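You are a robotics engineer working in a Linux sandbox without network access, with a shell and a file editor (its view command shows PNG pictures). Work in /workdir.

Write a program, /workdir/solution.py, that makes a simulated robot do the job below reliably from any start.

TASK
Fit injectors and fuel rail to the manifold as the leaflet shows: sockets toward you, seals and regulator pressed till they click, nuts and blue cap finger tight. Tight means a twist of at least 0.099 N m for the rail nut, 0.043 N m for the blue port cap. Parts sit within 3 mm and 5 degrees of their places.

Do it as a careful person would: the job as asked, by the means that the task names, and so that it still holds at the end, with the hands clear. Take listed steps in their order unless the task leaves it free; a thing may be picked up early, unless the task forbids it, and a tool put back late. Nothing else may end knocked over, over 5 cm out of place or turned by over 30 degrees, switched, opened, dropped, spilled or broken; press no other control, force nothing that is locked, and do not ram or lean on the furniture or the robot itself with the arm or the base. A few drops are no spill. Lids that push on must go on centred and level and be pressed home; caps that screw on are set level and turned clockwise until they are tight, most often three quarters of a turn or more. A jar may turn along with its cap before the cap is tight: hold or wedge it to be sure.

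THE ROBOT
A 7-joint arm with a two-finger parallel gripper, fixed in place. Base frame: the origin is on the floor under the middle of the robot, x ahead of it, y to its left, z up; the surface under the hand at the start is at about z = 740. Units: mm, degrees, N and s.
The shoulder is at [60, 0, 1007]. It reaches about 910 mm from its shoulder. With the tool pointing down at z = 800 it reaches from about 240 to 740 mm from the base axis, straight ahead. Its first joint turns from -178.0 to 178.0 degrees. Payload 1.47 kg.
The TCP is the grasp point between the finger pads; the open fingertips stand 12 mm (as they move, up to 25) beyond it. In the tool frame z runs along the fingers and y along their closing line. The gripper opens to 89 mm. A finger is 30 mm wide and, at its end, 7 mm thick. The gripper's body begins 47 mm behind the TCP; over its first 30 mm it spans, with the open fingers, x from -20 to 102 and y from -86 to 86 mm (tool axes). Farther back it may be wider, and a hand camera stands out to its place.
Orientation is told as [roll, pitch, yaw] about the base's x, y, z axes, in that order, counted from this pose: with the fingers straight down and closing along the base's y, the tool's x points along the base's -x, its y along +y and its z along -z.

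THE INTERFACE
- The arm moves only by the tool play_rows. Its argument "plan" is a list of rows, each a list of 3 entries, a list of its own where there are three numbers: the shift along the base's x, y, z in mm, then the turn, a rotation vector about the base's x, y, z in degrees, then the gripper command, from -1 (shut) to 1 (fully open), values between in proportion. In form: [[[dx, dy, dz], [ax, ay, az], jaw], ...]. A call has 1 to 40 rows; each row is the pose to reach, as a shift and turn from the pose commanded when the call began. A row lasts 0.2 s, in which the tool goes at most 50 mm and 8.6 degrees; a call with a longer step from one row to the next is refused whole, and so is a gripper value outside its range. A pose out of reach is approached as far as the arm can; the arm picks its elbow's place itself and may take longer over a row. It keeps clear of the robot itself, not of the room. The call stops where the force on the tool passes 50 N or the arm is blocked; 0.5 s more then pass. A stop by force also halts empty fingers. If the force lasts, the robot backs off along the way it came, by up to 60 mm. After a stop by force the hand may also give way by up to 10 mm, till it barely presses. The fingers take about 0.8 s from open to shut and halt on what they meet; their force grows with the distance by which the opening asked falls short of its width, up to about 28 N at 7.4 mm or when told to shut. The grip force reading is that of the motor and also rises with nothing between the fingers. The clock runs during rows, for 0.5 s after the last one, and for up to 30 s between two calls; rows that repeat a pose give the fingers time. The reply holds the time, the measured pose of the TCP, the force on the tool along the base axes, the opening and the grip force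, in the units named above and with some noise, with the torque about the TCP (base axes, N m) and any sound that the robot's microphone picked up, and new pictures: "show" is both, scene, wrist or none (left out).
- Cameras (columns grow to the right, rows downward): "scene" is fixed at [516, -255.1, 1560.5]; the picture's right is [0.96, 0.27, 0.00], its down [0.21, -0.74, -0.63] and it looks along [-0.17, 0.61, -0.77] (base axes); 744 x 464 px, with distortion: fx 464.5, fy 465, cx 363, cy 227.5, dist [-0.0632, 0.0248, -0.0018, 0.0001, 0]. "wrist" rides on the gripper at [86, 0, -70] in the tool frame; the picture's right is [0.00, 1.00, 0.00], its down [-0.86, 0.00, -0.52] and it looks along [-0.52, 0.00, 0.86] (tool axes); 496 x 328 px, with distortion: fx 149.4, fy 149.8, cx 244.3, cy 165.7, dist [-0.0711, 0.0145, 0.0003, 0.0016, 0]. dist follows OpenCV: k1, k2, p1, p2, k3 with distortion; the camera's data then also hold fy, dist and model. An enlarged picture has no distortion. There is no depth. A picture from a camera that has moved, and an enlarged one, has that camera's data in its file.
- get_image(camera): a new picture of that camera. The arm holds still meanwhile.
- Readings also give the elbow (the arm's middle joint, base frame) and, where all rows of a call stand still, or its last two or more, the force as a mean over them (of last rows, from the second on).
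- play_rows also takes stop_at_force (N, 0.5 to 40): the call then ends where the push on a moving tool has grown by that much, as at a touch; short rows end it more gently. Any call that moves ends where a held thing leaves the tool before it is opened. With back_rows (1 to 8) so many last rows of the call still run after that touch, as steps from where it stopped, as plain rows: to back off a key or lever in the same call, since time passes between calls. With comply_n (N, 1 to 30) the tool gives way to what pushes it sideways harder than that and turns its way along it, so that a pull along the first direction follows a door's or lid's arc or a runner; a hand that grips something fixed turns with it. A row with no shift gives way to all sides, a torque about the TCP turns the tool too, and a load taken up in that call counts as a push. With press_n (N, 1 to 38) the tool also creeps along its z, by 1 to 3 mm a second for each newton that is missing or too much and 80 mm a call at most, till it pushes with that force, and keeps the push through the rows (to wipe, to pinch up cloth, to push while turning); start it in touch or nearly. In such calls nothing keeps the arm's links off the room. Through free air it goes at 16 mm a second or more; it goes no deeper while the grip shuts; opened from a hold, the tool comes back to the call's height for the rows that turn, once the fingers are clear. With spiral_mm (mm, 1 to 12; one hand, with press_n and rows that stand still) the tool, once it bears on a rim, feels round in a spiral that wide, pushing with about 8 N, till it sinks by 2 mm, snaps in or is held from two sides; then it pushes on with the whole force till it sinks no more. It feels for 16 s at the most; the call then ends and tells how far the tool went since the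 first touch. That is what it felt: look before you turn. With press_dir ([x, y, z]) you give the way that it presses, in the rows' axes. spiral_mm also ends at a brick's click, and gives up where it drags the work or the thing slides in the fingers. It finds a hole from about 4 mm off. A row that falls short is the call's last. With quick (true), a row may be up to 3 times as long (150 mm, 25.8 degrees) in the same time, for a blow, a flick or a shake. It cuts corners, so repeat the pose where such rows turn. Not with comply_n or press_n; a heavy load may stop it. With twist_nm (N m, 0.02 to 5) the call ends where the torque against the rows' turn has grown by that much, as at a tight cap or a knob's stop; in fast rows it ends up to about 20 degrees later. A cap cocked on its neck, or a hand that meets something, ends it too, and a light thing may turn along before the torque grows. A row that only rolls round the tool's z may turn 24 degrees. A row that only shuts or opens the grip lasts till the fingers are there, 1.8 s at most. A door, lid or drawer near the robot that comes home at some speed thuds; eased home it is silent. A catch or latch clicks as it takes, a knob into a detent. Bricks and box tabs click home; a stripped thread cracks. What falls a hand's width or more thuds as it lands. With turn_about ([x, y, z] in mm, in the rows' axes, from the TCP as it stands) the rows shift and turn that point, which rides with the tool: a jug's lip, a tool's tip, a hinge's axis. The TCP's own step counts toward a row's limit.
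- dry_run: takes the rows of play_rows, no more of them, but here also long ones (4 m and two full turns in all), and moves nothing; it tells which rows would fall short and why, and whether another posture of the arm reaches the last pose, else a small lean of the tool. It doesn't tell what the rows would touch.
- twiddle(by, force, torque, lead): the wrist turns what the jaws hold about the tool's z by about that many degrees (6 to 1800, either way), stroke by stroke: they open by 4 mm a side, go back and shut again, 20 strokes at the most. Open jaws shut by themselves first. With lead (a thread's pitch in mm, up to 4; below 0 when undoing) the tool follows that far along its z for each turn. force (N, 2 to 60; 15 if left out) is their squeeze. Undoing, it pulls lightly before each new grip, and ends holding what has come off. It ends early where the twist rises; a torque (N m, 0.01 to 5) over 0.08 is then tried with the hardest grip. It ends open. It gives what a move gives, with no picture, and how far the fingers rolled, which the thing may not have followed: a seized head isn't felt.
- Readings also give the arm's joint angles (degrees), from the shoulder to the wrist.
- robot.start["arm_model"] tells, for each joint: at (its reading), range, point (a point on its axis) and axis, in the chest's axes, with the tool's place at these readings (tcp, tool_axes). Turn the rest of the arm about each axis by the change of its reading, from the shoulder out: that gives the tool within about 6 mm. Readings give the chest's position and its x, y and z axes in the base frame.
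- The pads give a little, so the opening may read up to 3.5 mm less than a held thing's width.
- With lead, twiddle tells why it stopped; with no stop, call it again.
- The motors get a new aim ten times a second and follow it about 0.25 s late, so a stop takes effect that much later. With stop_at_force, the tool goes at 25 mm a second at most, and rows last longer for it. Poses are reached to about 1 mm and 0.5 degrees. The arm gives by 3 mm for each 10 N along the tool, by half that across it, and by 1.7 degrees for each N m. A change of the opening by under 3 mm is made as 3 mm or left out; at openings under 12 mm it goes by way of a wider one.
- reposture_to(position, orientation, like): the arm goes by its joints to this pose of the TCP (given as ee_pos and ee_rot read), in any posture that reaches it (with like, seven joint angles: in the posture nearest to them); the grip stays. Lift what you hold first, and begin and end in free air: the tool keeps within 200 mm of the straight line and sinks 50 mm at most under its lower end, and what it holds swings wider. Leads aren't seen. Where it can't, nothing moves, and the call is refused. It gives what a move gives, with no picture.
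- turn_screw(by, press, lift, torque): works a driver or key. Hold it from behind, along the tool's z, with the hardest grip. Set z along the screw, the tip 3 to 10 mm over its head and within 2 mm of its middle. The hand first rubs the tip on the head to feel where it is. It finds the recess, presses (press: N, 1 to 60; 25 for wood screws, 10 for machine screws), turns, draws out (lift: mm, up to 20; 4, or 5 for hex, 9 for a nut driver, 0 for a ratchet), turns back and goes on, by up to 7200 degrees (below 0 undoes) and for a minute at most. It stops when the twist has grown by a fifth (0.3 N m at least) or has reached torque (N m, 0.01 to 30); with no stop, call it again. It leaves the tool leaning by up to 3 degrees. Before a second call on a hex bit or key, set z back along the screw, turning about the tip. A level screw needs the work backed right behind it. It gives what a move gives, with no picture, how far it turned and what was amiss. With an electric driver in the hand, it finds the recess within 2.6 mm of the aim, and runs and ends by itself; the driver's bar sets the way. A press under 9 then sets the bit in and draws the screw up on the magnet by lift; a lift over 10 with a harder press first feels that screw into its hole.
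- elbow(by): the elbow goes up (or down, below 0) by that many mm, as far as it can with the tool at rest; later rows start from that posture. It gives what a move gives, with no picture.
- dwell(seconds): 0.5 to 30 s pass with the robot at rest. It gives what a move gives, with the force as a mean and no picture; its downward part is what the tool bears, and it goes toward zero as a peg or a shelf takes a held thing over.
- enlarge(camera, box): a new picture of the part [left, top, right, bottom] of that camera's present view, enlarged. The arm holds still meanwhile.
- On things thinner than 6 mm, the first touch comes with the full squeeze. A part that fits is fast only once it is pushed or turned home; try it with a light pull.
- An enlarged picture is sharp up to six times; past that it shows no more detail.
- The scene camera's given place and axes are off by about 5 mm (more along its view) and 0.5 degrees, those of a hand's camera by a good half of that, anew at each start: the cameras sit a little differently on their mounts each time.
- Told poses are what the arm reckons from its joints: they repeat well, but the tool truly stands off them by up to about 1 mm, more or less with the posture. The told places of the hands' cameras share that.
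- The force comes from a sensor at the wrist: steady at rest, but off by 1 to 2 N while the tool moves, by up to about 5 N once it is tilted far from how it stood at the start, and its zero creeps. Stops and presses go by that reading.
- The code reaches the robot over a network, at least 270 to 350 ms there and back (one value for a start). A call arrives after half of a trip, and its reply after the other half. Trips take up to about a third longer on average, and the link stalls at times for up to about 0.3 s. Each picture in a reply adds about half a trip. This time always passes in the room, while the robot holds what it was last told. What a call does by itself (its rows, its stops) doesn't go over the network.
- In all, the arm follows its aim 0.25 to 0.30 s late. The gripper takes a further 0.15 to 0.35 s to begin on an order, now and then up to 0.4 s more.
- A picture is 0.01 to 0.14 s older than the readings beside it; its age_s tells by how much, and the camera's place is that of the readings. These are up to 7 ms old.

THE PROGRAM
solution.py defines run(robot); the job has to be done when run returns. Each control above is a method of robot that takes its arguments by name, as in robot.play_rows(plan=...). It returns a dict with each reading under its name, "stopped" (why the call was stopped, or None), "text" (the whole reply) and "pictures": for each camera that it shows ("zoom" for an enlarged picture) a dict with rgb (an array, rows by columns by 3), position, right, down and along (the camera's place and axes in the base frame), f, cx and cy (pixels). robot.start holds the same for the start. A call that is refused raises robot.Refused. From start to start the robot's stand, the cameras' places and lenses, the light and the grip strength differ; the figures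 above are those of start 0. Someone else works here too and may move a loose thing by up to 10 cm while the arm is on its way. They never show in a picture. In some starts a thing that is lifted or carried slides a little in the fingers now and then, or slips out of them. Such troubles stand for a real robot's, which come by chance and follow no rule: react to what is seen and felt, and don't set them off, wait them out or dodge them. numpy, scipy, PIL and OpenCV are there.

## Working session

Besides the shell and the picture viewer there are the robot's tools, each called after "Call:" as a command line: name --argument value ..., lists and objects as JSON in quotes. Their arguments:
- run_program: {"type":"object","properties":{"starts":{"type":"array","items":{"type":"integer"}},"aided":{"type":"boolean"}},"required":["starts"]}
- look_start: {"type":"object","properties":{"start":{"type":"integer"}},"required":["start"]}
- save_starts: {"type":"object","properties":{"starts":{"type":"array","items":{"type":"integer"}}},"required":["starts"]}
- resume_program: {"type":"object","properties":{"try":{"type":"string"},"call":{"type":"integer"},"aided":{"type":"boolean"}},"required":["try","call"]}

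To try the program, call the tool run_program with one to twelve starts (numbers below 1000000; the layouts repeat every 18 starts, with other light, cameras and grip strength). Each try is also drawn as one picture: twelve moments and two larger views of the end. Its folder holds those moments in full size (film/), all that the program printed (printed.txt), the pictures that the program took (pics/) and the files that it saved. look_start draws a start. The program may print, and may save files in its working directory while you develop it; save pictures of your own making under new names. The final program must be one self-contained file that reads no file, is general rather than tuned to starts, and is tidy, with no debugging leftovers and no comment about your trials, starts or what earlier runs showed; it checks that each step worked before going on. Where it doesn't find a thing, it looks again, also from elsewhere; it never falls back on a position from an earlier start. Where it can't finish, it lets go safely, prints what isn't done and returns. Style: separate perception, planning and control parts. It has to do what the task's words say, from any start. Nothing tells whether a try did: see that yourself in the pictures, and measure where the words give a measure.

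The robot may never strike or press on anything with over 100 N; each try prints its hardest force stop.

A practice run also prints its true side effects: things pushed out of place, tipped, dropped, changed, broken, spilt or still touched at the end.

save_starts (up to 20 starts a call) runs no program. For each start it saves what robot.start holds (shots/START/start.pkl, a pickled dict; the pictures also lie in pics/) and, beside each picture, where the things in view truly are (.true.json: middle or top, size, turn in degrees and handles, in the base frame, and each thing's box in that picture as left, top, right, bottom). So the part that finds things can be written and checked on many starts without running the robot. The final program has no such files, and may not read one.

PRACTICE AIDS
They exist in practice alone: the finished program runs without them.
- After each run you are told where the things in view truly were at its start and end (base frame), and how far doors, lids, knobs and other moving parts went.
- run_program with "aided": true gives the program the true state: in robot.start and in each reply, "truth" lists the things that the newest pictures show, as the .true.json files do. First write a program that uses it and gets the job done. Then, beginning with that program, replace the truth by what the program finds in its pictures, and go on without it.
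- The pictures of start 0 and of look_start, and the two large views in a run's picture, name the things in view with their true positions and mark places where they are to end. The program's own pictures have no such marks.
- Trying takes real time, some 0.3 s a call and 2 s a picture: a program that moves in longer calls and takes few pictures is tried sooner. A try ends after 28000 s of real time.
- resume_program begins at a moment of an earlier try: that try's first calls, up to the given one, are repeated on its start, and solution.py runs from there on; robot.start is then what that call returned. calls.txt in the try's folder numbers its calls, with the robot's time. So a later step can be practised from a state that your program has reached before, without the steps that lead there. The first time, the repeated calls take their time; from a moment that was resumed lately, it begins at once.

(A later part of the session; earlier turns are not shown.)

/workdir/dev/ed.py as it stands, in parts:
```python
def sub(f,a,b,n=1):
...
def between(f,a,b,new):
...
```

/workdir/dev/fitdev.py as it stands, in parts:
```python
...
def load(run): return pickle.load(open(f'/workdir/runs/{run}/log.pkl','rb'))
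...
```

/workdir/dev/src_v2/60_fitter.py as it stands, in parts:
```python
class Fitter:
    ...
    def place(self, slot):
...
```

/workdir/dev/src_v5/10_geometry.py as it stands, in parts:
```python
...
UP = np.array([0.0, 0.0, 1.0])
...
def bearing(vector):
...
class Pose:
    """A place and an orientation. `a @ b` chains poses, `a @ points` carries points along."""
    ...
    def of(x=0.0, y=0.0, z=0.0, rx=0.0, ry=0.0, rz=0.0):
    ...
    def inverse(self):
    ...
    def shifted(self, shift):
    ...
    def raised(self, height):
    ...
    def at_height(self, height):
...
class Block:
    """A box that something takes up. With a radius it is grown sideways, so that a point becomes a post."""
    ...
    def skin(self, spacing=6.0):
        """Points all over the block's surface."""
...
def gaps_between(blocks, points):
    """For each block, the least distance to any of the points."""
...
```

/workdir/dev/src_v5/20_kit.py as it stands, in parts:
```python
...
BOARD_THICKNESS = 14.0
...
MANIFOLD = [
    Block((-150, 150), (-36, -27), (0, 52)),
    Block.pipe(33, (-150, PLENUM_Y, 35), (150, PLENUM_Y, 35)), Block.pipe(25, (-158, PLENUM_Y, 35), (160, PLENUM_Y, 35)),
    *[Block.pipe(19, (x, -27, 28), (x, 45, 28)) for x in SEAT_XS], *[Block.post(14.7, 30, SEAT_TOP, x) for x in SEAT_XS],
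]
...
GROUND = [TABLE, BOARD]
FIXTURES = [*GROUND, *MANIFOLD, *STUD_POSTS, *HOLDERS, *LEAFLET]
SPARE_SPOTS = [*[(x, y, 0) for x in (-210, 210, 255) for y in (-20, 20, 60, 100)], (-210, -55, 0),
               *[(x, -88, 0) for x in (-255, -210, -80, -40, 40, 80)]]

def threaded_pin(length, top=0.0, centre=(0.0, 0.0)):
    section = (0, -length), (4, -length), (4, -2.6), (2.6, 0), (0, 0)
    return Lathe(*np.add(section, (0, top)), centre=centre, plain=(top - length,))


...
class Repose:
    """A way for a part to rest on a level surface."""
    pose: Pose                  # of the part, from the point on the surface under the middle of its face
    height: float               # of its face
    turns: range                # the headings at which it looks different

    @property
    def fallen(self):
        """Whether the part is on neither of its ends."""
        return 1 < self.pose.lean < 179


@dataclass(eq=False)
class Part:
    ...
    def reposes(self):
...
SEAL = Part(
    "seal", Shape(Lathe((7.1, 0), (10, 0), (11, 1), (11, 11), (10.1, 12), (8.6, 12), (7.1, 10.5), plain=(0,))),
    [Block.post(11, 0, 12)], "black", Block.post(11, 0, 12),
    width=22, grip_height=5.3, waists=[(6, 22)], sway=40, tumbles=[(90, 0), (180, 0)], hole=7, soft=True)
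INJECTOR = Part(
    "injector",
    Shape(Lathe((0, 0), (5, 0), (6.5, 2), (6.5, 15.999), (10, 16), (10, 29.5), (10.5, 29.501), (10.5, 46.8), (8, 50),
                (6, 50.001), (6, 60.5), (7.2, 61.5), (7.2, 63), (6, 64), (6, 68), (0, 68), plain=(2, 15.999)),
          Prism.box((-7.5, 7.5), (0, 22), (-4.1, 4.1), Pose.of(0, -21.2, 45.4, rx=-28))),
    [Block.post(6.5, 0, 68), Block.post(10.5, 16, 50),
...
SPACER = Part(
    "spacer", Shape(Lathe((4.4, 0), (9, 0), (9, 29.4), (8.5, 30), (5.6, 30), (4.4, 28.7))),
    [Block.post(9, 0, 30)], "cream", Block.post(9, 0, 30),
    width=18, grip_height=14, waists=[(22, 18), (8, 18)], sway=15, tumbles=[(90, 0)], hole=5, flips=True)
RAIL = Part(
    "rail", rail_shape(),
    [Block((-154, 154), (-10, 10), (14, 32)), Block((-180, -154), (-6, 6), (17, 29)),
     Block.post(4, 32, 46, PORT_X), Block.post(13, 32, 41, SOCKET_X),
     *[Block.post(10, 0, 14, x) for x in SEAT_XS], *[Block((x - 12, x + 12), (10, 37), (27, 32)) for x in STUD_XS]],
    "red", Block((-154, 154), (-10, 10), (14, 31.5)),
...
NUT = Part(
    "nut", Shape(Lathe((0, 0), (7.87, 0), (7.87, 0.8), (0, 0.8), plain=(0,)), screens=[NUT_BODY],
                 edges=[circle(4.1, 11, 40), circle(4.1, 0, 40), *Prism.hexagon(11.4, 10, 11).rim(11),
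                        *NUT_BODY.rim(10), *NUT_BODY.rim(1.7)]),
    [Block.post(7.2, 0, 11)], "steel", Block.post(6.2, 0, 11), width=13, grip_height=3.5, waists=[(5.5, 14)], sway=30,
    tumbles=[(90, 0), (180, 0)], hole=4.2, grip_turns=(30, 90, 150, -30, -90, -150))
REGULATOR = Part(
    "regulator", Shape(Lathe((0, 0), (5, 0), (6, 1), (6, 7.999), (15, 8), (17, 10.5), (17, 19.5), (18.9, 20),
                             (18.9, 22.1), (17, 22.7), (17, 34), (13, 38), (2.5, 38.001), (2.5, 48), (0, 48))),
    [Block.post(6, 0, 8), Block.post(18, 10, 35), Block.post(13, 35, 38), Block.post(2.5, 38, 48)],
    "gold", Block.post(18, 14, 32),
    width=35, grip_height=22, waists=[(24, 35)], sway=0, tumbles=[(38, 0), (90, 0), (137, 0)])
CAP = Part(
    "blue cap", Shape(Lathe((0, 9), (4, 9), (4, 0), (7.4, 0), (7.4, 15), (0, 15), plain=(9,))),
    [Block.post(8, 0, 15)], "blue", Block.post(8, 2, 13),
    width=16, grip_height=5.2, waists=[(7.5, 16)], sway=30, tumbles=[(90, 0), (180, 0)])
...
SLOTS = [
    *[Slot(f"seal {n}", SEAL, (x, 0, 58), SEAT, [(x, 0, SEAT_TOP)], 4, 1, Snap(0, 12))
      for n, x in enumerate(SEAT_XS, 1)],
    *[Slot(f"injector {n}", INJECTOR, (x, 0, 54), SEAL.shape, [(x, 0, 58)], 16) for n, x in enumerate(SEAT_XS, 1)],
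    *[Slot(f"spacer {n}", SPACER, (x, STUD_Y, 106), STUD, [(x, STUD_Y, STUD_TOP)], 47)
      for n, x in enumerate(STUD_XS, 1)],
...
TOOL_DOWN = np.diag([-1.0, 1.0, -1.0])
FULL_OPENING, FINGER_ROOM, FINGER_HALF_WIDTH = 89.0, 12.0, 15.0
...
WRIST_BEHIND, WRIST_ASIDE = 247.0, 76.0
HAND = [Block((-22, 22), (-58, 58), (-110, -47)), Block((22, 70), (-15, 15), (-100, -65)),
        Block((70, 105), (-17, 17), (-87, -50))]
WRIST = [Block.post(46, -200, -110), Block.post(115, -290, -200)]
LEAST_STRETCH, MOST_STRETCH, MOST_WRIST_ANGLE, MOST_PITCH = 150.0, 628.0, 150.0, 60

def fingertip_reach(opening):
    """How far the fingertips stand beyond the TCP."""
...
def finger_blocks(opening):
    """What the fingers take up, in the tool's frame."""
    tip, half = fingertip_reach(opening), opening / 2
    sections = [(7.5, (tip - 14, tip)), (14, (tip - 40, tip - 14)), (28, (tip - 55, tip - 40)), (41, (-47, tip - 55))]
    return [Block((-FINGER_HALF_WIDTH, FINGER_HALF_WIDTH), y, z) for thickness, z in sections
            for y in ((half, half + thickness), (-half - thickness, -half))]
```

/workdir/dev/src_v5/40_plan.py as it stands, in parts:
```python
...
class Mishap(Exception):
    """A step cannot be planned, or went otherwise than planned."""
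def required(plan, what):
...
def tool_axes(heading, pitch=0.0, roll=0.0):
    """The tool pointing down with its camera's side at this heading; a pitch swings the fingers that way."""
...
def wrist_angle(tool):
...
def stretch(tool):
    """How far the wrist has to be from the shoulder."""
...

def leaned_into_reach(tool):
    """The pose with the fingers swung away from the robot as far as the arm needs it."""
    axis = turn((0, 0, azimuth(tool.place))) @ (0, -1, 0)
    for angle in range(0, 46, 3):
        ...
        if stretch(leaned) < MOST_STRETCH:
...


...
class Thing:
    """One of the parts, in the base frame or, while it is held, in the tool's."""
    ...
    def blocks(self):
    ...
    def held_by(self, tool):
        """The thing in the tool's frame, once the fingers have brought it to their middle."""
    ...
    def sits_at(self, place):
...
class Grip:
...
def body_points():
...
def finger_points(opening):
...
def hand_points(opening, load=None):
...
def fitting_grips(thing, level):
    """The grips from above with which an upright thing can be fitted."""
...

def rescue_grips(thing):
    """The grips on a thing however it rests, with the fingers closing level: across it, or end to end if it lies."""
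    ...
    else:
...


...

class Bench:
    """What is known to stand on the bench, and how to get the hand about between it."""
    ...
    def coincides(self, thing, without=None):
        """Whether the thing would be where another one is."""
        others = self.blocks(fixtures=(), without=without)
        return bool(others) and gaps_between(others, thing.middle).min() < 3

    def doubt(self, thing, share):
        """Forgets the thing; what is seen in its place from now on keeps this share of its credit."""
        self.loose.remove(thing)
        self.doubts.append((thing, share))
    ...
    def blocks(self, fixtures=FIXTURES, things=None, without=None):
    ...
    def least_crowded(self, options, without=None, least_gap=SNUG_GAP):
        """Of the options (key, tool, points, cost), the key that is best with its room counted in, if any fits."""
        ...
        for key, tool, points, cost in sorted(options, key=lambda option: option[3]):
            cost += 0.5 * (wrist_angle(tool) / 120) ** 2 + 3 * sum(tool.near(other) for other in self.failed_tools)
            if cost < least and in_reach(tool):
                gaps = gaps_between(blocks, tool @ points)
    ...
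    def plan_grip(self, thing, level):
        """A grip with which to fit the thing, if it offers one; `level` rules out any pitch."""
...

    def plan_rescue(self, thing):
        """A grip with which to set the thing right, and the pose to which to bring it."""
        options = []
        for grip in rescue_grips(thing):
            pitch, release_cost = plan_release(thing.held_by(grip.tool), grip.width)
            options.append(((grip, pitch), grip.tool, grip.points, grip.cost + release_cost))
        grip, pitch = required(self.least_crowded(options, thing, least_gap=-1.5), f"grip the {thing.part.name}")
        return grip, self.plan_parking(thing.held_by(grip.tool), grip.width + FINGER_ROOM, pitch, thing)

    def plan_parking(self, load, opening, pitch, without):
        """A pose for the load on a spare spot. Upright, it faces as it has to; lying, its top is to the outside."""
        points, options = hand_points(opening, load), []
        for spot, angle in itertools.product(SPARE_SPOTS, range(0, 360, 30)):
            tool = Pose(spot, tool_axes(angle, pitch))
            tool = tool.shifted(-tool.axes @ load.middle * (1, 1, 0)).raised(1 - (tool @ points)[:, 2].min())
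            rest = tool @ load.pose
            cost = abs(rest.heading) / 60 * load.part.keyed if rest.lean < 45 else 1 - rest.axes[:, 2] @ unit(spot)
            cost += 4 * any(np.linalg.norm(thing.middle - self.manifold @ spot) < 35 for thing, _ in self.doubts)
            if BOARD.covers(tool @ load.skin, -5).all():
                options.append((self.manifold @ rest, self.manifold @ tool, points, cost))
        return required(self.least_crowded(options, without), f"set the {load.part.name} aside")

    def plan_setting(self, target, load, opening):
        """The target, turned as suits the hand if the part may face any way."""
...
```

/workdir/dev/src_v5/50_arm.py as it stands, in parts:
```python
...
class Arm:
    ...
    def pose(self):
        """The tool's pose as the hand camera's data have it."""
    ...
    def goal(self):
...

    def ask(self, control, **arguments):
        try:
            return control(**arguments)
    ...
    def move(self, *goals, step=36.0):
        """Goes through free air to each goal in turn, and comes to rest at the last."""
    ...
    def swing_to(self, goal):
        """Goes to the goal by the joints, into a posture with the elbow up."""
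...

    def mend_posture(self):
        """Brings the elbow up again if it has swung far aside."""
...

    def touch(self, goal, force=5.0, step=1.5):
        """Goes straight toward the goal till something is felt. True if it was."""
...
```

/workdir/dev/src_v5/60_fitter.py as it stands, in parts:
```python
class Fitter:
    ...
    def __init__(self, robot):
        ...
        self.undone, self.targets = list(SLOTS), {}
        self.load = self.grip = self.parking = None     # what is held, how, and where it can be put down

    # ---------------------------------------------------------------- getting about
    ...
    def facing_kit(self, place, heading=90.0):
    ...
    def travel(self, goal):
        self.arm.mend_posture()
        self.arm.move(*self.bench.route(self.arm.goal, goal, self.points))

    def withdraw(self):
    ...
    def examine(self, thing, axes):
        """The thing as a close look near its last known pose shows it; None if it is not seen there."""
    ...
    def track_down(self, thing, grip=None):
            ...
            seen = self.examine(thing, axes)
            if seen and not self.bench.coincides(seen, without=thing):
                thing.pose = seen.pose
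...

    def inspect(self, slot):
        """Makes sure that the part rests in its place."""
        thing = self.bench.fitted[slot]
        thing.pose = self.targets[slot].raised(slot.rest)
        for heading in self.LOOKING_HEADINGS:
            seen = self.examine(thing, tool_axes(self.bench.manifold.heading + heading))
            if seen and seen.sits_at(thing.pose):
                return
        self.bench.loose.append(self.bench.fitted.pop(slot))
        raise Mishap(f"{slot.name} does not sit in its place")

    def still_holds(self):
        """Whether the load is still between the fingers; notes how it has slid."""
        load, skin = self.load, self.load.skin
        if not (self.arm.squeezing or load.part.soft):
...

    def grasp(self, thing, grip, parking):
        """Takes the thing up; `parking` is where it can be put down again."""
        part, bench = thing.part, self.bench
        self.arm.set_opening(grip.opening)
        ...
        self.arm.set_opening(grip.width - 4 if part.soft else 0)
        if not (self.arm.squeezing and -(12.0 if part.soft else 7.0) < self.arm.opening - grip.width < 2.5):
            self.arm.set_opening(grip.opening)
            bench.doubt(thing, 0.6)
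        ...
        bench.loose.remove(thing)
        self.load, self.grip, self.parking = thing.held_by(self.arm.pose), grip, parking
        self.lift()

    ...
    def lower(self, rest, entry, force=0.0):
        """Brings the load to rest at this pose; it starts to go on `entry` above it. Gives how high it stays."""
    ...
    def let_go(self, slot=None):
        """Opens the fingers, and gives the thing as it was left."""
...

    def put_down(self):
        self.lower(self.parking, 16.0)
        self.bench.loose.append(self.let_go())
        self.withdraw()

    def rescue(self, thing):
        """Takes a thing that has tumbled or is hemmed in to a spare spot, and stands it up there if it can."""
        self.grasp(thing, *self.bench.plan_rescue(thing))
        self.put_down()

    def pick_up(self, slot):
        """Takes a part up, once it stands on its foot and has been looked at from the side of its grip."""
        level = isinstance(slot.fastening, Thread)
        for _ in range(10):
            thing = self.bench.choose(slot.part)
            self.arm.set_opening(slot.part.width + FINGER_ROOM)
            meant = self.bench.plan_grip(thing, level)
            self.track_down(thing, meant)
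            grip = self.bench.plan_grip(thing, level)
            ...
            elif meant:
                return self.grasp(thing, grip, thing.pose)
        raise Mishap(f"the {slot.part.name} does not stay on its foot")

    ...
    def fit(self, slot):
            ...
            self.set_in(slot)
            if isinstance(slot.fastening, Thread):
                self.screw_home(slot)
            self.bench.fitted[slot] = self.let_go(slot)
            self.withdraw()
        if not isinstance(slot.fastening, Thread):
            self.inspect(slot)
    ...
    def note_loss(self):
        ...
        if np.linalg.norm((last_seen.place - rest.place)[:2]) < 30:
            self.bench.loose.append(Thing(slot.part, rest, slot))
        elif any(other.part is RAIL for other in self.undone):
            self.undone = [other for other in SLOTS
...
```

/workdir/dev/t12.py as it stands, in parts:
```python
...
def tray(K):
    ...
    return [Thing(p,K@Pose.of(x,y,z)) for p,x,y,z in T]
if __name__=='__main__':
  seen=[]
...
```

View /workdir/v/m.png

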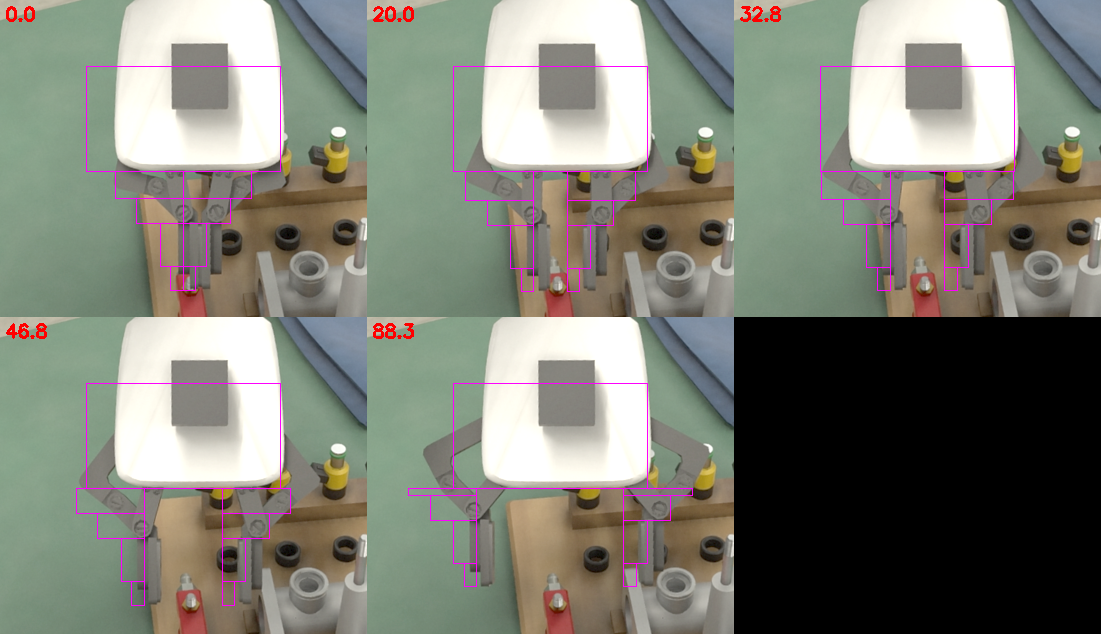

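```bash
cd /workdir && cat > /tmp/e.py <<'EOF'
exec(open('/workdir/dev/ed.py').read())
sub('20_kit.py','''    sections = [(7.5, (tip - 14, tip)), (14, (tip - 40, tip - 14)), (28, (tip - 55, tip - 40)), (41, (-47, tip - 55))]
    return [Block((-FINGER_HALF_WIDTH, FINGER_HALF_WIDTH), y, z) for thickness, z in sections
            for y in ((half, half + thickness), (-half - thickness, -half))]''',
'''    sections = [(7.5, 0, 14), (14, 14, 40), (28, 40, 55), (41, 55, 65), (50, 65, 95)]
    return [Block((-FINGER_HALF_WIDTH, FINGER_HALF_WIDTH), y, (tip - far, tip - near))
            for thickness, near, far in sections for y in ((half, half + thickness), (-half - thickness, -half))]''')
sub('20_kit.py','Block((-22, 22), (-58, 58), (-110, -47))','Block((-22, 22), (-52, 52), (-110, -47))')
between('20_kit.py','SPARE_SPOTS =','\n\n\ndef threaded_pin',
 'SPARE_SPOTS = [(x, y, -BOARD_THICKNESS) for x, y in ((-160, -175), (-240, -180), (-320, -190), (-360, -110))]')
sub('20_kit.py','LEAST_STRETCH, MOST_STRETCH, MOST_WRIST_ANGLE, MOST_PITCH = 150.0, 628.0, 150.0, 60',
 'LEAST_STRETCH, EASY_STRETCH, MOST_STRETCH = 150.0, 400.0, 628.0\nMOST_WRIST_ANGLE, MOST_PITCH = 150.0, 60')
between('40_plan.py','def rescue_grips(thing):','class Bench:','''def side_grips(thing):
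    """The grips on a thing however it rests, with the fingers closing level: across it, or end to end if it lies."""
    part, lean = thing.part, thing.pose.lean
    if 20 < lean < 160:
        along = bearing(thing.pose.axes[:, 2])
        holds = [(along + angle, *waist) for angle in (0, 180) for waist in part.waists]
        holds += [(along + angle, part.top / 2, part.top) for angle in (90, -90) if 80 < lean < 100]
    else:
        holds = [(thing.pose.heading + angle, *part.waists[0]) for angle in range(0, 360, 30)]
    pitches = range(-MOST_PITCH, MOST_PITCH + 1, 10)
    for (heading, height, width), pitch, aside, depth in itertools.product(holds, pitches, (0, -10, 10), (6, 3)):
        axes = tool_axes(heading, pitch)
        tool = Pose(thing.pose @ (height * UP) + axes @ (aside, 0, depth - fingertip_reach(width)), axes)
        if gaps_between(HAND + finger_blocks(width), thing.held_by(tool).skin).min() > -1.5:
            cost = abs(pitch) / 100 + abs(aside) / 15 + (6 - depth) / 10
            yield from [Grip(tool, width, width + FINGER_ROOM, cost), Grip(tool, width, width + 5, cost + 1.5)]


def skew_grips(thing):
    """Grips at any heading on as much of a thing as stands out. It may twist in them, but they get it out."""
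    for heading, pitch, aside in itertools.product(range(0, 360, 15), (0, -20, 20), (0, -10, 10, -18, 18)):
        axes = tool_axes(heading, pitch)
        tips = Pose(thing.middle + axes @ (aside, 0, 2), axes)
        across, along, deep = (tips.inverse() @ thing.skin).T
        pinched = along[(np.abs(across) < FINGER_HALF_WIDTH) & (deep < 0)]
        if len(pinched) > len(along) / 6:
            width = np.ptp(pinched)
            tool = tips @ Pose((0, pinched.min() + width / 2, -fingertip_reach(width)))
            yield Grip(tool, width, width + 6, 5 + abs(pitch) / 100 + abs(aside) / 10)


def plan_release(load, width):
    """The pitch at which to let the load go on the table, and how awkward that is.

    It is to end on its foot; failing that, at rest as near to upright as can be, to be gripped anew.
    """
    part, pitches = load.part, np.arange(-MOST_PITCH, MOST_PITCH + 1.0)
    ups = Rotation.from_rotvec(np.outer(pitches, (0, 1, 0)), degrees=True).inv().apply(TOOL_DOWN @ UP)
    leans = np.degrees(np.arccos(np.clip(ups @ load.pose.axes[:, 2], -1, 1)))
    if part.flips:
        leans = np.minimum(leans, 180 - leans)
    foot, tips, body = ((points @ ups.T).min(0) for points in (load.skin, finger_points(round(width)), body_points()))
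    fall = np.maximum(foot - tips, 0)
    resting = np.any([abs(leans - repose.pose.lean) < 5 for repose in part.reposes], axis=0)
    costs = np.select([leans < part.sway + 5, resting], [leans / (part.sway + 5), 3 + leans / 12], np.inf)
    costs = np.where((body > foot - fall + 4) & (fall < 7), costs + fall / 3 + abs(pitches) / 100, np.inf)
    return pitches[costs.argmin()], costs.min()


''')
sub('40_plan.py','''        """Whether the thing would be where another one is."""
        others = self.blocks(fixtures=(), without=without)
        return bool(others) and gaps_between(others, thing.middle).min() < 3
''','''        """Whether the thing would be where another one is."""
        return any(gaps_between(self.blocks(fixtures=(), without=without), thing.middle) < 3)

    def has_room_for(self, thing, without):
        inside_manifold = any(gaps_between(self.blocks(MANIFOLD, ()), thing.skin) < -5.5)
        return thing.slot or not (inside_manifold or self.coincides(thing, without))
''')
sub('40_plan.py','''            cost += 0.5 * (wrist_angle(tool) / 120) ** 2 + 3 * sum(tool.near(other) for other in self.failed_tools)
''','''            cost += strain(tool) + 3 * sum(tool.near(other) for other in self.failed_tools)
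''')
sub('40_plan.py','''def leaned_into_reach(tool):
''','''def strain(tool):
    """How awkward the pose is for the arm."""
    return 0.5 * (wrist_angle(tool) / 120) ** 2 + (max(EASY_STRETCH - stretch(tool), 0) / 70) ** 2


def leaned_into_reach(tool):
''')
between('40_plan.py','    def plan_rescue(self, thing):','    def plan_setting(','''    def plan_rescue(self, thing):
        """A grip with which to get the thing out, and to set it right as far as that can be done in one go."""
        grips = [*side_grips(thing), *(fitting_grips(thing, level=False) if thing.upright else skew_grips(thing))]
        options = [(grip, grip.tool, grip.points, grip.cost + plan_release(thing.held_by(grip.tool), grip.width)[1])
                   for grip in grips]
        return self.least_crowded(options, thing, least_gap=-1.5)

    def plan_parking(self, load, width):
        """A pose for the load on a spare spot; if it stands there, it faces as it has to."""
        points, pitch, options = hand_points(width + FINGER_ROOM, load), plan_release(load, width)[0], []
        for spot, angle in itertools.product(SPARE_SPOTS, range(0, 360, 30)):
            tool = Pose(axes=tool_axes(angle, pitch))
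            tool = tool.shifted(spot - tool @ load.middle * (1, 1, 0)).raised(1 - (tool @ points)[:, 2].min())
            rest, spot = tool @ load.pose, self.manifold @ spot
            cost = abs(stretch(Pose(spot, TOOL_DOWN)) - 460) / 100 + abs(rest.heading) / 60 * load.part.keyed
            cost += 4 * any(np.linalg.norm(thing.middle - spot) < 35 for thing, _ in self.doubts)
            options.append((self.manifold @ rest, self.manifold @ tool, points, cost))
        return required(self.least_crowded(options), f"set the {load.part.name} aside")

''')
between('50_arm.py','    def mend_posture(self):','    def touch(','')
sub('50_arm.py','''    def ask(self, control, **arguments):
''','''    @property
    def contorted(self):
        """Whether the upper arm has rolled far out of its usual posture."""
        return abs(self.reading["joint angles"][2]) > 70

    def ask(self, control, **arguments):
''')
sub('60_fitter.py','''        self.arm.mend_posture()
''','''        if self.arm.contorted:
            lookout = self.facing_kit(self.LOOKOUT)
            self.arm.move(leaned_into_reach(self.arm.goal.at_height(lookout.place[2])))
            self.arm.swing_to(lookout)
''')
sub('60_fitter.py','if seen and not self.bench.coincides(seen, without=thing):','if seen and self.bench.has_room_for(seen, without=thing):')
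between('60_fitter.py','    def inspect(self, slot):','    def still_holds(','''    def inspect(self, slot):
        """Makes sure that the part rests in its place."""
        thing, askew = self.bench.fitted[slot], None
        thing.pose = self.targets[slot].raised(slot.rest)
        for heading in self.LOOKING_HEADINGS:
            seen = self.examine(thing, tool_axes(self.bench.manifold.heading + heading))
            if seen and seen.sits_at(thing.pose):
                return
            askew = askew or seen
        del self.bench.fitted[slot]
        self.bench.loose += [thing] if askew else []
        raise Mishap(f"{slot.name} does not sit in its place")

''')
sub('60_fitter.py','''    def grasp(self, thing, grip, parking):
        """Takes the thing up; `parking` is where it can be put down again."""
''','''    def grasp(self, thing, grip):
''')
sub('60_fitter.py','''        if not (self.arm.squeezing and -(12.0 if part.soft else 7.0) < self.arm.opening - grip.width < 2.5):
''','''        if not (self.arm.squeezing and part.width / 2 < self.arm.opening < grip.width + 2.5):
''')
sub('60_fitter.py','''        self.load, self.grip, self.parking = thing.held_by(self.arm.pose), grip, parking
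''','''        self.load, self.grip = thing.held_by(self.arm.pose), grip
''')
sub('60_fitter.py','''        self.load = self.grip = self.parking = None     # what is held, how, and where it can be put down
''','''        self.load = self.grip = None    # what is held, and how
        self.source = None              # where it stood, if it can be put back there
''')
between('60_fitter.py','    def put_down(self):','    def pick_up(','''    def put_down(self):
        """Puts the load back where it stood, or else on a spare spot."""
        rest, self.source = self.source or self.bench.plan_parking(self.load, self.grip.width), None
        self.bench.failed_tools.append(rest @ self.load.pose.inverse())
        self.lower(rest, 16.0)
        self.bench.failed_tools.pop()
        self.bench.loose.append(self.let_go())
        self.withdraw()

    def rescue(self, thing):
        """Takes a thing that has tumbled or is hemmed in to a spare spot, and stands it up there if it can."""
        grip, self.source = self.bench.plan_rescue(thing), None
        if not grip:
            self.bench.doubt(thing, 0.6)
        self.grasp(thing, required(grip, f"grip the {thing.part.name}"))
        self.put_down()

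''')
sub('60_fitter.py','''                return self.grasp(thing, grip, thing.pose)
''','''                self.source = thing.pose
                return self.grasp(thing, grip)
''')
sub('60_fitter.py','''            self.bench.loose.append(Thing(slot.part, rest, slot))
''','''            if isinstance(slot.fastening, Thread):
                self.bench.loose.append(Thing(slot.part, rest, slot))
            else:
                self.bench.fitted[slot] = Thing(slot.part, rest, slot)
''')
EOF
python /tmp/e.py; cat dev/t11.py; python dev/t12.py | cut -c1-420
```

```text
# plan rescues for the measured census poses
exec(open('/workdir/dev/man.py').read())
import os
P={'yellow':INJECTOR,'seal':SEAL,'spacer':SPACER,'nut':NUT,'regul':REGULATOR,'cap':CAP}
if not os.path.exists('/tmp/poses.pkl'):
    out=[]
    for n in (5,8,9,10,13,15):
        R,K,mount,grey=setup(f'022_start{n}'); blocked=screen_of([b.carried(K) for b in FIXTURES],1.5)
        for l in R.log:
            if l['k']!='thing' or l['first']+1>=len(R.pics) or 'red' in l['truth']['name']: continue
            x=l['truth']; key=[k for k in P if k in x['name']][0]; part=P[key]; vs=[R.view(l['first']+i,mount,grey) for i in(0,1)]
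            c0=K@(R.K.inverse()@np.array(x['centre'],float)-(0,1.4,0))
            s=measure(vs,part,identify(vs[0],part,Pose(c0+(0,0,part.width/4 if x['tilt']>5 else part.face_height-part.top/2),K.axes),K,blocked,10)[:3],blocked,False)
            if s: out.append((n,l['first'],key,(K.place,K.axes),(s.pose.place,s.pose.axes)))
    pickle.dump(out,open('/tmp/poses.pkl','wb'))
def tray(K):
    T=[(INJECTOR,-264,-49+50*i,2) for i in range(4)]+[(SEAL,-207,-49+50*i,0) for i in range(4)]+[(NUT,207,-49,0),(NUT,207,1,0),(SPACER,205,50,0),(SPACER,205,100,0),(CAP,258,-15,0),(REGULATOR,262,75,2),(RAIL,0,-90.7,0)]
    return [Thing(p,K@Pose.of(x,y,z)) for p,x,y,z in T]
ORDER=[SEAL,INJECTOR,SPACER,RAIL,NUT,REGULATOR,CAP]
for n,first,key,K,pose in pickle.load(open('/tmp/poses.pkl','rb')):
    K=Pose(*K); th=Thing(P[key],Pose(*pose)); B=Bench(K); i=ORDER.index(th.part)
    rest=[t for t in tray(K) if ORDER.index(t.part)>=i]; rest.remove(min((t for t in rest if t.part is th.part),key=lambda t:np.linalg.norm(t.pose.place[:2])))
    rest=[t for t in rest if t.part is not th.part]
    if len(sys.argv)>1 and f"{n}:{first}" not in sys.argv: continue
    B.loose=rest+[th]; B.fitted={s:Thing(s.part,K@Pose(s.home),s) for s in SLOTS if ORDER.index(s.part)<i}
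    msg=f"{n}:{first} {key[:4]} {(K.inverse()@th.middle).round()} l{th.pose.lean:.0f}"; t=time.time()
    try:
        for _ in range(4):
            g=B.plan_grip(th,th.part in(NUT,CAP))
            if g: msg+=' => GRIP'; break
            g,rest=B.plan_rescue(th); rel=rest@th.held_by(g.tool).pose.inverse()
            pit=lambda t:np.degrees(np.arcsin(t.axes[2,0]))
            msg+=f" | p{pit(g.tool):.0f} w{g.width:.0f}>p{pit(rel):.0f} l{rest.lean:.0f} at{(K.inverse()@Thing(th.part,rest).middle).round()}"
            l=min(rest.lean,180-rest.lean) if th.part.flips else rest.lean
            th.pose=rest if l>50 else Pose.of(*rest.place[:2],K.place[2],rz=rest.heading)
            th.pose=th.pose.raised(K.place[2]-th.skin[:,2].min())
    except Mishap as e: msg+=' FAIL '+str(e)
    print(msg,'%.0fs'%(time.time()-t),flush=True)
0 [411. 271. 754.] -61: sea p0 h-180>-180 g12/4; sea p0 h-180>105 g12/4; sea p0 h-180>75 g12/4; sea p0 h-180>105 g13/4; inj p0 h90>90 g15/5; inj p0 h90>90 g15/5; inj p0 h90>90 g15/5; inj p0 h90>90 g7/5; spa p0 h0>120 g12/11; spa p0 h0>60 g13/11; rai p0 h-180>-180 g11/25; nut p0 h-30>105 g14/9; nut p0 h30>75 g7/9; reg p0 h60>75 g15/20; blu p0 h60>120 g40/10; 6s
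1 [ 447. -134.  754.] -106: sea p0 h-180>75 g12/4; sea p0 h-180>105 g12/4; sea p0 h-180>75 g12/4; sea p0 h-180>0 g13/4; inj p0 h90>90 g15/5; inj p0 h90>90 g15/5; inj p0 h90>90 g15/5; inj p0 h90>90 g7/5; spa p0 h-0>120 g12/11; spa p0 h-0>60 g13/11; rai p0 h-0>-0 g11/25; nut p0 h-30>105 g14/9; nut p0 h30>75 g7/9; reg p0 h60>60 g15/20; blu p0 h60>105 g40/10; 6s
2 [511. 271. 754.] -61: sea p0 h-180>-180 g12/4; sea p0 h-180>105 g12/4; sea p0 h-180>75 g12/4; sea p0 h-180>105 g13/4; inj p0 h90>90 g15/5; inj p0 h90>90 g15/5; inj p0 h90>90 g15/5; inj p0 h90>90 g7/5; spa p0 h0>120 g12/11; spa p0 h0>60 g13/11; rai p0 h-180>-180 g11/25; nut p0 h-30>105 g14/9; nut p0 h30>75 g7/9; reg p0 h60>75 g15/20; blu p0 h60>105 g40/10; 6s
3 [510. 321. 754.] -61: sea p0 h-180>-180 g12/4; sea p0 h-180>105 g12/4; sea p0 h-180>75 g12/4; sea p4 h165>105 g16/4; inj p0 h90>90 g15/5; inj p0 h90>90 g15/5; inj p0 h90>90 g15/5; inj p8 h90>90 g18/7; spa p0 h0>120 g12/11; spa p0 h0>60 g13/11; rai p0 h-180>-180 g11/25; nut p0 h-30>105 g14/9; nut p0 h30>75 g7/9; reg p0 h60>75 g15/20; blu p0 h75>105 g40/10; 6s
4 [461. 271. 754.] -61: sea p0 h-180>-180 g12/4; sea p0 h-180>105 g12/4; sea p0 h-180>75 g12/4; sea p0 h-180>105 g13/4; inj p0 h90>90 g15/5; inj p0 h90>90 g15/5; inj p0 h90>90 g15/5; inj p0 h90>90 g7/5; spa p0 h0>120 g12/11; spa p0 h0>60 g13/11; rai p0 h-180>-180 g11/25; nut p0 h-30>105 g14/9; nut p0 h30>75 g7/9; reg p0 h60>75 g15/20; blu p0 h60>105 g40/10; 7s
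5 [411. 371. 754.] -61: sea p0 h-180>-180 g12/4; sea p0 h-180>105 g12/4; sea p0 h-180>75 g12/4; sea p0 h-180>105 g13/4; inj p0 h90>90 g15/5; inj p0 h90>90 g15/5; inj p0 h90>90 g15/5; inj p8 h90>90 g18/7; spa p0 h0>120 g12/11; spa p0 h0>120 g13/11; rai p0 h-180>-180 g11/25; nut p0 h-30>120 g14/9; nut p0 h30>90 g7/9; reg p0 h75>120 g15/20; blu p0 h75>120 g40/10; 6s
6 [511. 371. 754.] -61: sea p0 h-180>-180 g12/4; sea p0 h-180>105 g12/4; sea p4 h-180>75 g12/4; sea p16 h150>105 g17/5; inj p0 h90>90 g15/5; inj p0 h90>90 g15/5; inj p8 h90>90 g15/7; inj p20 h90>90 g15/10; spa p0 h0>120 g12/11; spa p0 h0>120 g13/11; rai p0 h-180>-180 g11/25; nut p0 h-30>105 g14/9; nut p0 h30>75 g7/9; reg p0 h75>120 g15/20; blu p0 h75>120 g40/10; 6s
```

```bash
cd /workdir && cat > dev/t16.py <<'EOF'
# rescue planning for random resting poses: t16.py part count [seed]
exec(open('/workdir/dev/t12.py').read().split("if __name__")[0])
ORDER=[SEAL,INJECTOR,SPACER,RAIL,NUT,REGULATOR,CAP]; part=[p for p in ORDER if sys.argv[1] in p.name][0]; rng=np.random.default_rng(int(sys.argv[3]) if len(sys.argv)>3 else 0)
KS=[Pose.of(411,271,754,rz=-61),Pose.of(447,-134,754,rz=-106),Pose.of(511,371,754,rz=-61),Pose.of(411,371,754,rz=-61),Pose.of(511,271,754,rz=-61)]
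i=ORDER.index(part); n=0; pit=lambda t:np.degrees(np.arcsin(t.axes[2,0]))
while n<int(sys.argv[2]):
    k=rng.integers(len(KS)); K=KS[k]; B=Bench(K); B.loose=[t for t in tray(K) if ORDER.index(t.part)>i]
    B.fitted={s:Thing(s.part,K@Pose(s.home),s) for s in SLOTS if ORDER.index(s.part)<i}
    x=rng.uniform(150,245)*(-1 if i<2 else 1); y=rng.uniform(-70,110); r=part.reposes[rng.integers(len(part.reposes))]
    th=Thing(part,K@Pose.of(x,y,0,rz=rng.uniform(0,360))@r.pose)
    if gaps_between(B.blocks(fixtures=[b for b in FIXTURES if b not in GROUND]),th.skin).min()<0: continue
    n+=1; B.loose.append(th); msg=f"K{k} {(K.inverse()@th.middle).round().astype(int)} l{th.pose.lean:.0f}"; t=time.time()
    try:
        for _ in range(4):
            g=B.plan_grip(th,part in(NUT,CAP))
            if g: msg+=f' => GRIP st{stretch(g.tool):.0f}'; break
            g=required(B.plan_rescue(th),'grip'); load=th.held_by(g.tool); gap=gaps_between(B.blocks(without=th),g.tool@g.points).min()
            B.loose.remove(th); rest=B.plan_parking(load,g.width); rel=rest@load.pose.inverse(); B.loose.append(th)
            msg+=f" | {'SKEW ' if g.cost>=5 else ''}p{pit(g.tool):.0f} w{g.width:.0f}/{g.opening:.0f} g{gap:.1f} st{stretch(g.tool):.0f}>p{pit(rel):.0f} st{stretch(rel):.0f} l{rest.lean:.0f} at{(K.inverse()@Thing(th.part,rest).middle).round().astype(int)[0]}"
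            l=min(rest.lean,180-rest.lean) if th.part.flips else rest.lean
            th.pose=rest if l>part.sway+5 else Pose.of(*rest.place[:2],K.place[2],rz=rest.heading)
            th.pose=th.pose.raised(K.place[2]-14-th.skin[:,2].min())
    except Mishap as e: msg+=' FAIL '+str(e)
    print(msg,'%.0fs'%(time.time()-t),flush=True)
EOF
python dev/t16.py seal 20 > /tmp/a.txt & python dev/t16.py inj 14 > /tmp/b.txt; wait; cat /tmp/a.txt /tmp/b.txt
```

```text
K4 [-176  -63   11] l90 | p0 w12/24 g4.7 st427>p-0 st486 l90 at-360 | p10 w22/34 g5.4 st478>p-38 st619 l42 at-360 => GRIP st489 11s
K0 [-237   39    6] l180 | p0 w22/34 g3.0 st484>p-4 st472 l176 at-360 | p60 w22/34 g0.9 st383>p-23 st582 l95 at-360 | p20 w22/34 g3.5 st378>p-37 st610 l38 at-360 => GRIP st466 44s
K3 [-239   77   11] l90 | p10 w22/34 g3.7 st582>p-40 st585 l40 at-320 => GRIP st485 5s
K0 [-201  -16    6] l180 | p0 w22/34 g3.0 st425>p-5 st486 l175 at-360 | p60 w22/34 g1.1 st383>p-23 st582 l94 at-360 | p20 w22/34 g3.5 st378>p-37 st610 l37 at-360 => GRIP st466 24s
K1 [-186  109   11] l90 | p10 w22/34 g5.4 st451>p-38 st554 l42 at-360 => GRIP st379 2s
K1 [-212   54    6] l180 | p0 w22/34 g3.0 st425>p-5 st399 l175 at-360 | p60 w22/34 g1.1 st403>p-25 st503 l95 at-360 | p10 w22/34 g4.2 st322>p-41 st560 l44 at-360 => GRIP st379 18s
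K4 [-219   25    6] l0 => GRIP st524 1s
K2 [-235   98   11] l90 | SKEW p20 w25/31 g0.6 st617>p22 st385 l88 at-240 | p-10 w22/34 g5.6 st496>p38 st423 l40 at-240 => GRIP st447 4s
K3 [-181   37   11] l90 | SKEW p0 w13/19 g7.7 st561>p60 st417 l41 at-320 => GRIP st485 2s
K3 [-235  -29   11] l90 | SKEW p0 w24/30 g9.0 st519>p6 st446 l86 at-320 | p0 w22/34 g8.4 st484>p41 st419 l45 at-320 => GRIP st481 9s
K0 [-229   72    6] l0 => GRIP st504 1s
K4 [-226  -28   11] l90 | p0 w22/34 g8.0 st478>p60 st474 l30 at-360 => GRIP st485 2s
K2 [-169  -54   11] l90 | p30 w22/27 g0.6 st524>p-20 st550 l40 at-240 => GRIP st452 3s
K4 [-214  -34    6] l0 => GRIP st468 0s
K4 [-197   25    6] l180 | p0 w22/34 g3.0 st516>p-5 st509 l175 at-360 | p60 w22/34 g1.1 st375>p-23 st605 l94 at-360 | p20 w22/34 g3.5 st401>p-37 st615 l37 at-360 => GRIP st489 16s
K0 [-220   58   11] l90 | p10 w22/34 g5.3 st461>p-38 st614 l42 at-360 => GRIP st466 2s
K0 [-219   97    6] l0 => GRIP st532 0s
K4 [-232  107    6] l0 => GRIP st605 1s
K4 [-201   10    6] l0 => GRIP st503 1s
K3 [-220   41    6] l0 => GRIP st571 1s
K4 [-181  -63   10] l90 | p20 w13/25 g5.8 st414>p-9 st433 l61 at-360 | p-20 w14/26 g24.6 st581>p41 st379 l0 at-360 => GRIP st488 9s
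K0 [-236   44   20] l66 | p10 w14/26 g7.5 st442>p-56 st552 l0 at-320 => GRIP st386 3s
K1 [-191  110   10] l90 | p0 w20/32 g4.5 st475>p-28 st368 l62 at-360 | p-20 w14/26 g23.7 st413>p42 st375 l0 at-360 => GRIP st377 12s
K1 [-208   51   10] l90 | p-30 w20/32 g5.4 st534>p60 st405 l0 at-360 => GRIP st377 3s
K4 [-219   25   34] l0 => GRIP st526 0s
K3 [-178   33   11] l90 | SKEW p0 w53/59 g6.5 st552>p60 st347 l64 at-320 | p-20 w14/26 g22.4 st579>p44 st413 l0 at-320 => GRIP st485 10s
K0 [-229   72   34] l0 => GRIP st517 0s
K4 [-198   30   10] l90 | p0 w68/80 g4.5 st521>p-0 st486 l90 at-360 | p-40 w20/32 g2.4 st620>p50 st373 l0 at-360 => GRIP st488 13s
K0 [-219   97   34] l0 => GRIP st534 0s
K4 [-232  107   34] l0 => GRIP st607 0s
K4 [-206   12   11] l90 | p0 w20/32 g1.2 st522>p-29 st599 l61 at-360 | p20 w14/26 g24.8 st417>p-41 st551 l0 at-320 => GRIP st403 8s
K3 [-220   41   34] l0 => GRIP st573 0s
K3 [-186  106   11] l90 | p0 w14/26 g5.0 st614>p29 st577 l61 at-320 | p20 w14/26 g24.8 st392>p-41 st586 l0 at-240 => GRIP st426 6s
K0 [-177   36   34] l0 | p0 w14/26 g7.8 st463>p0 st467 l0 at-360 => GRIP st464 5s
```

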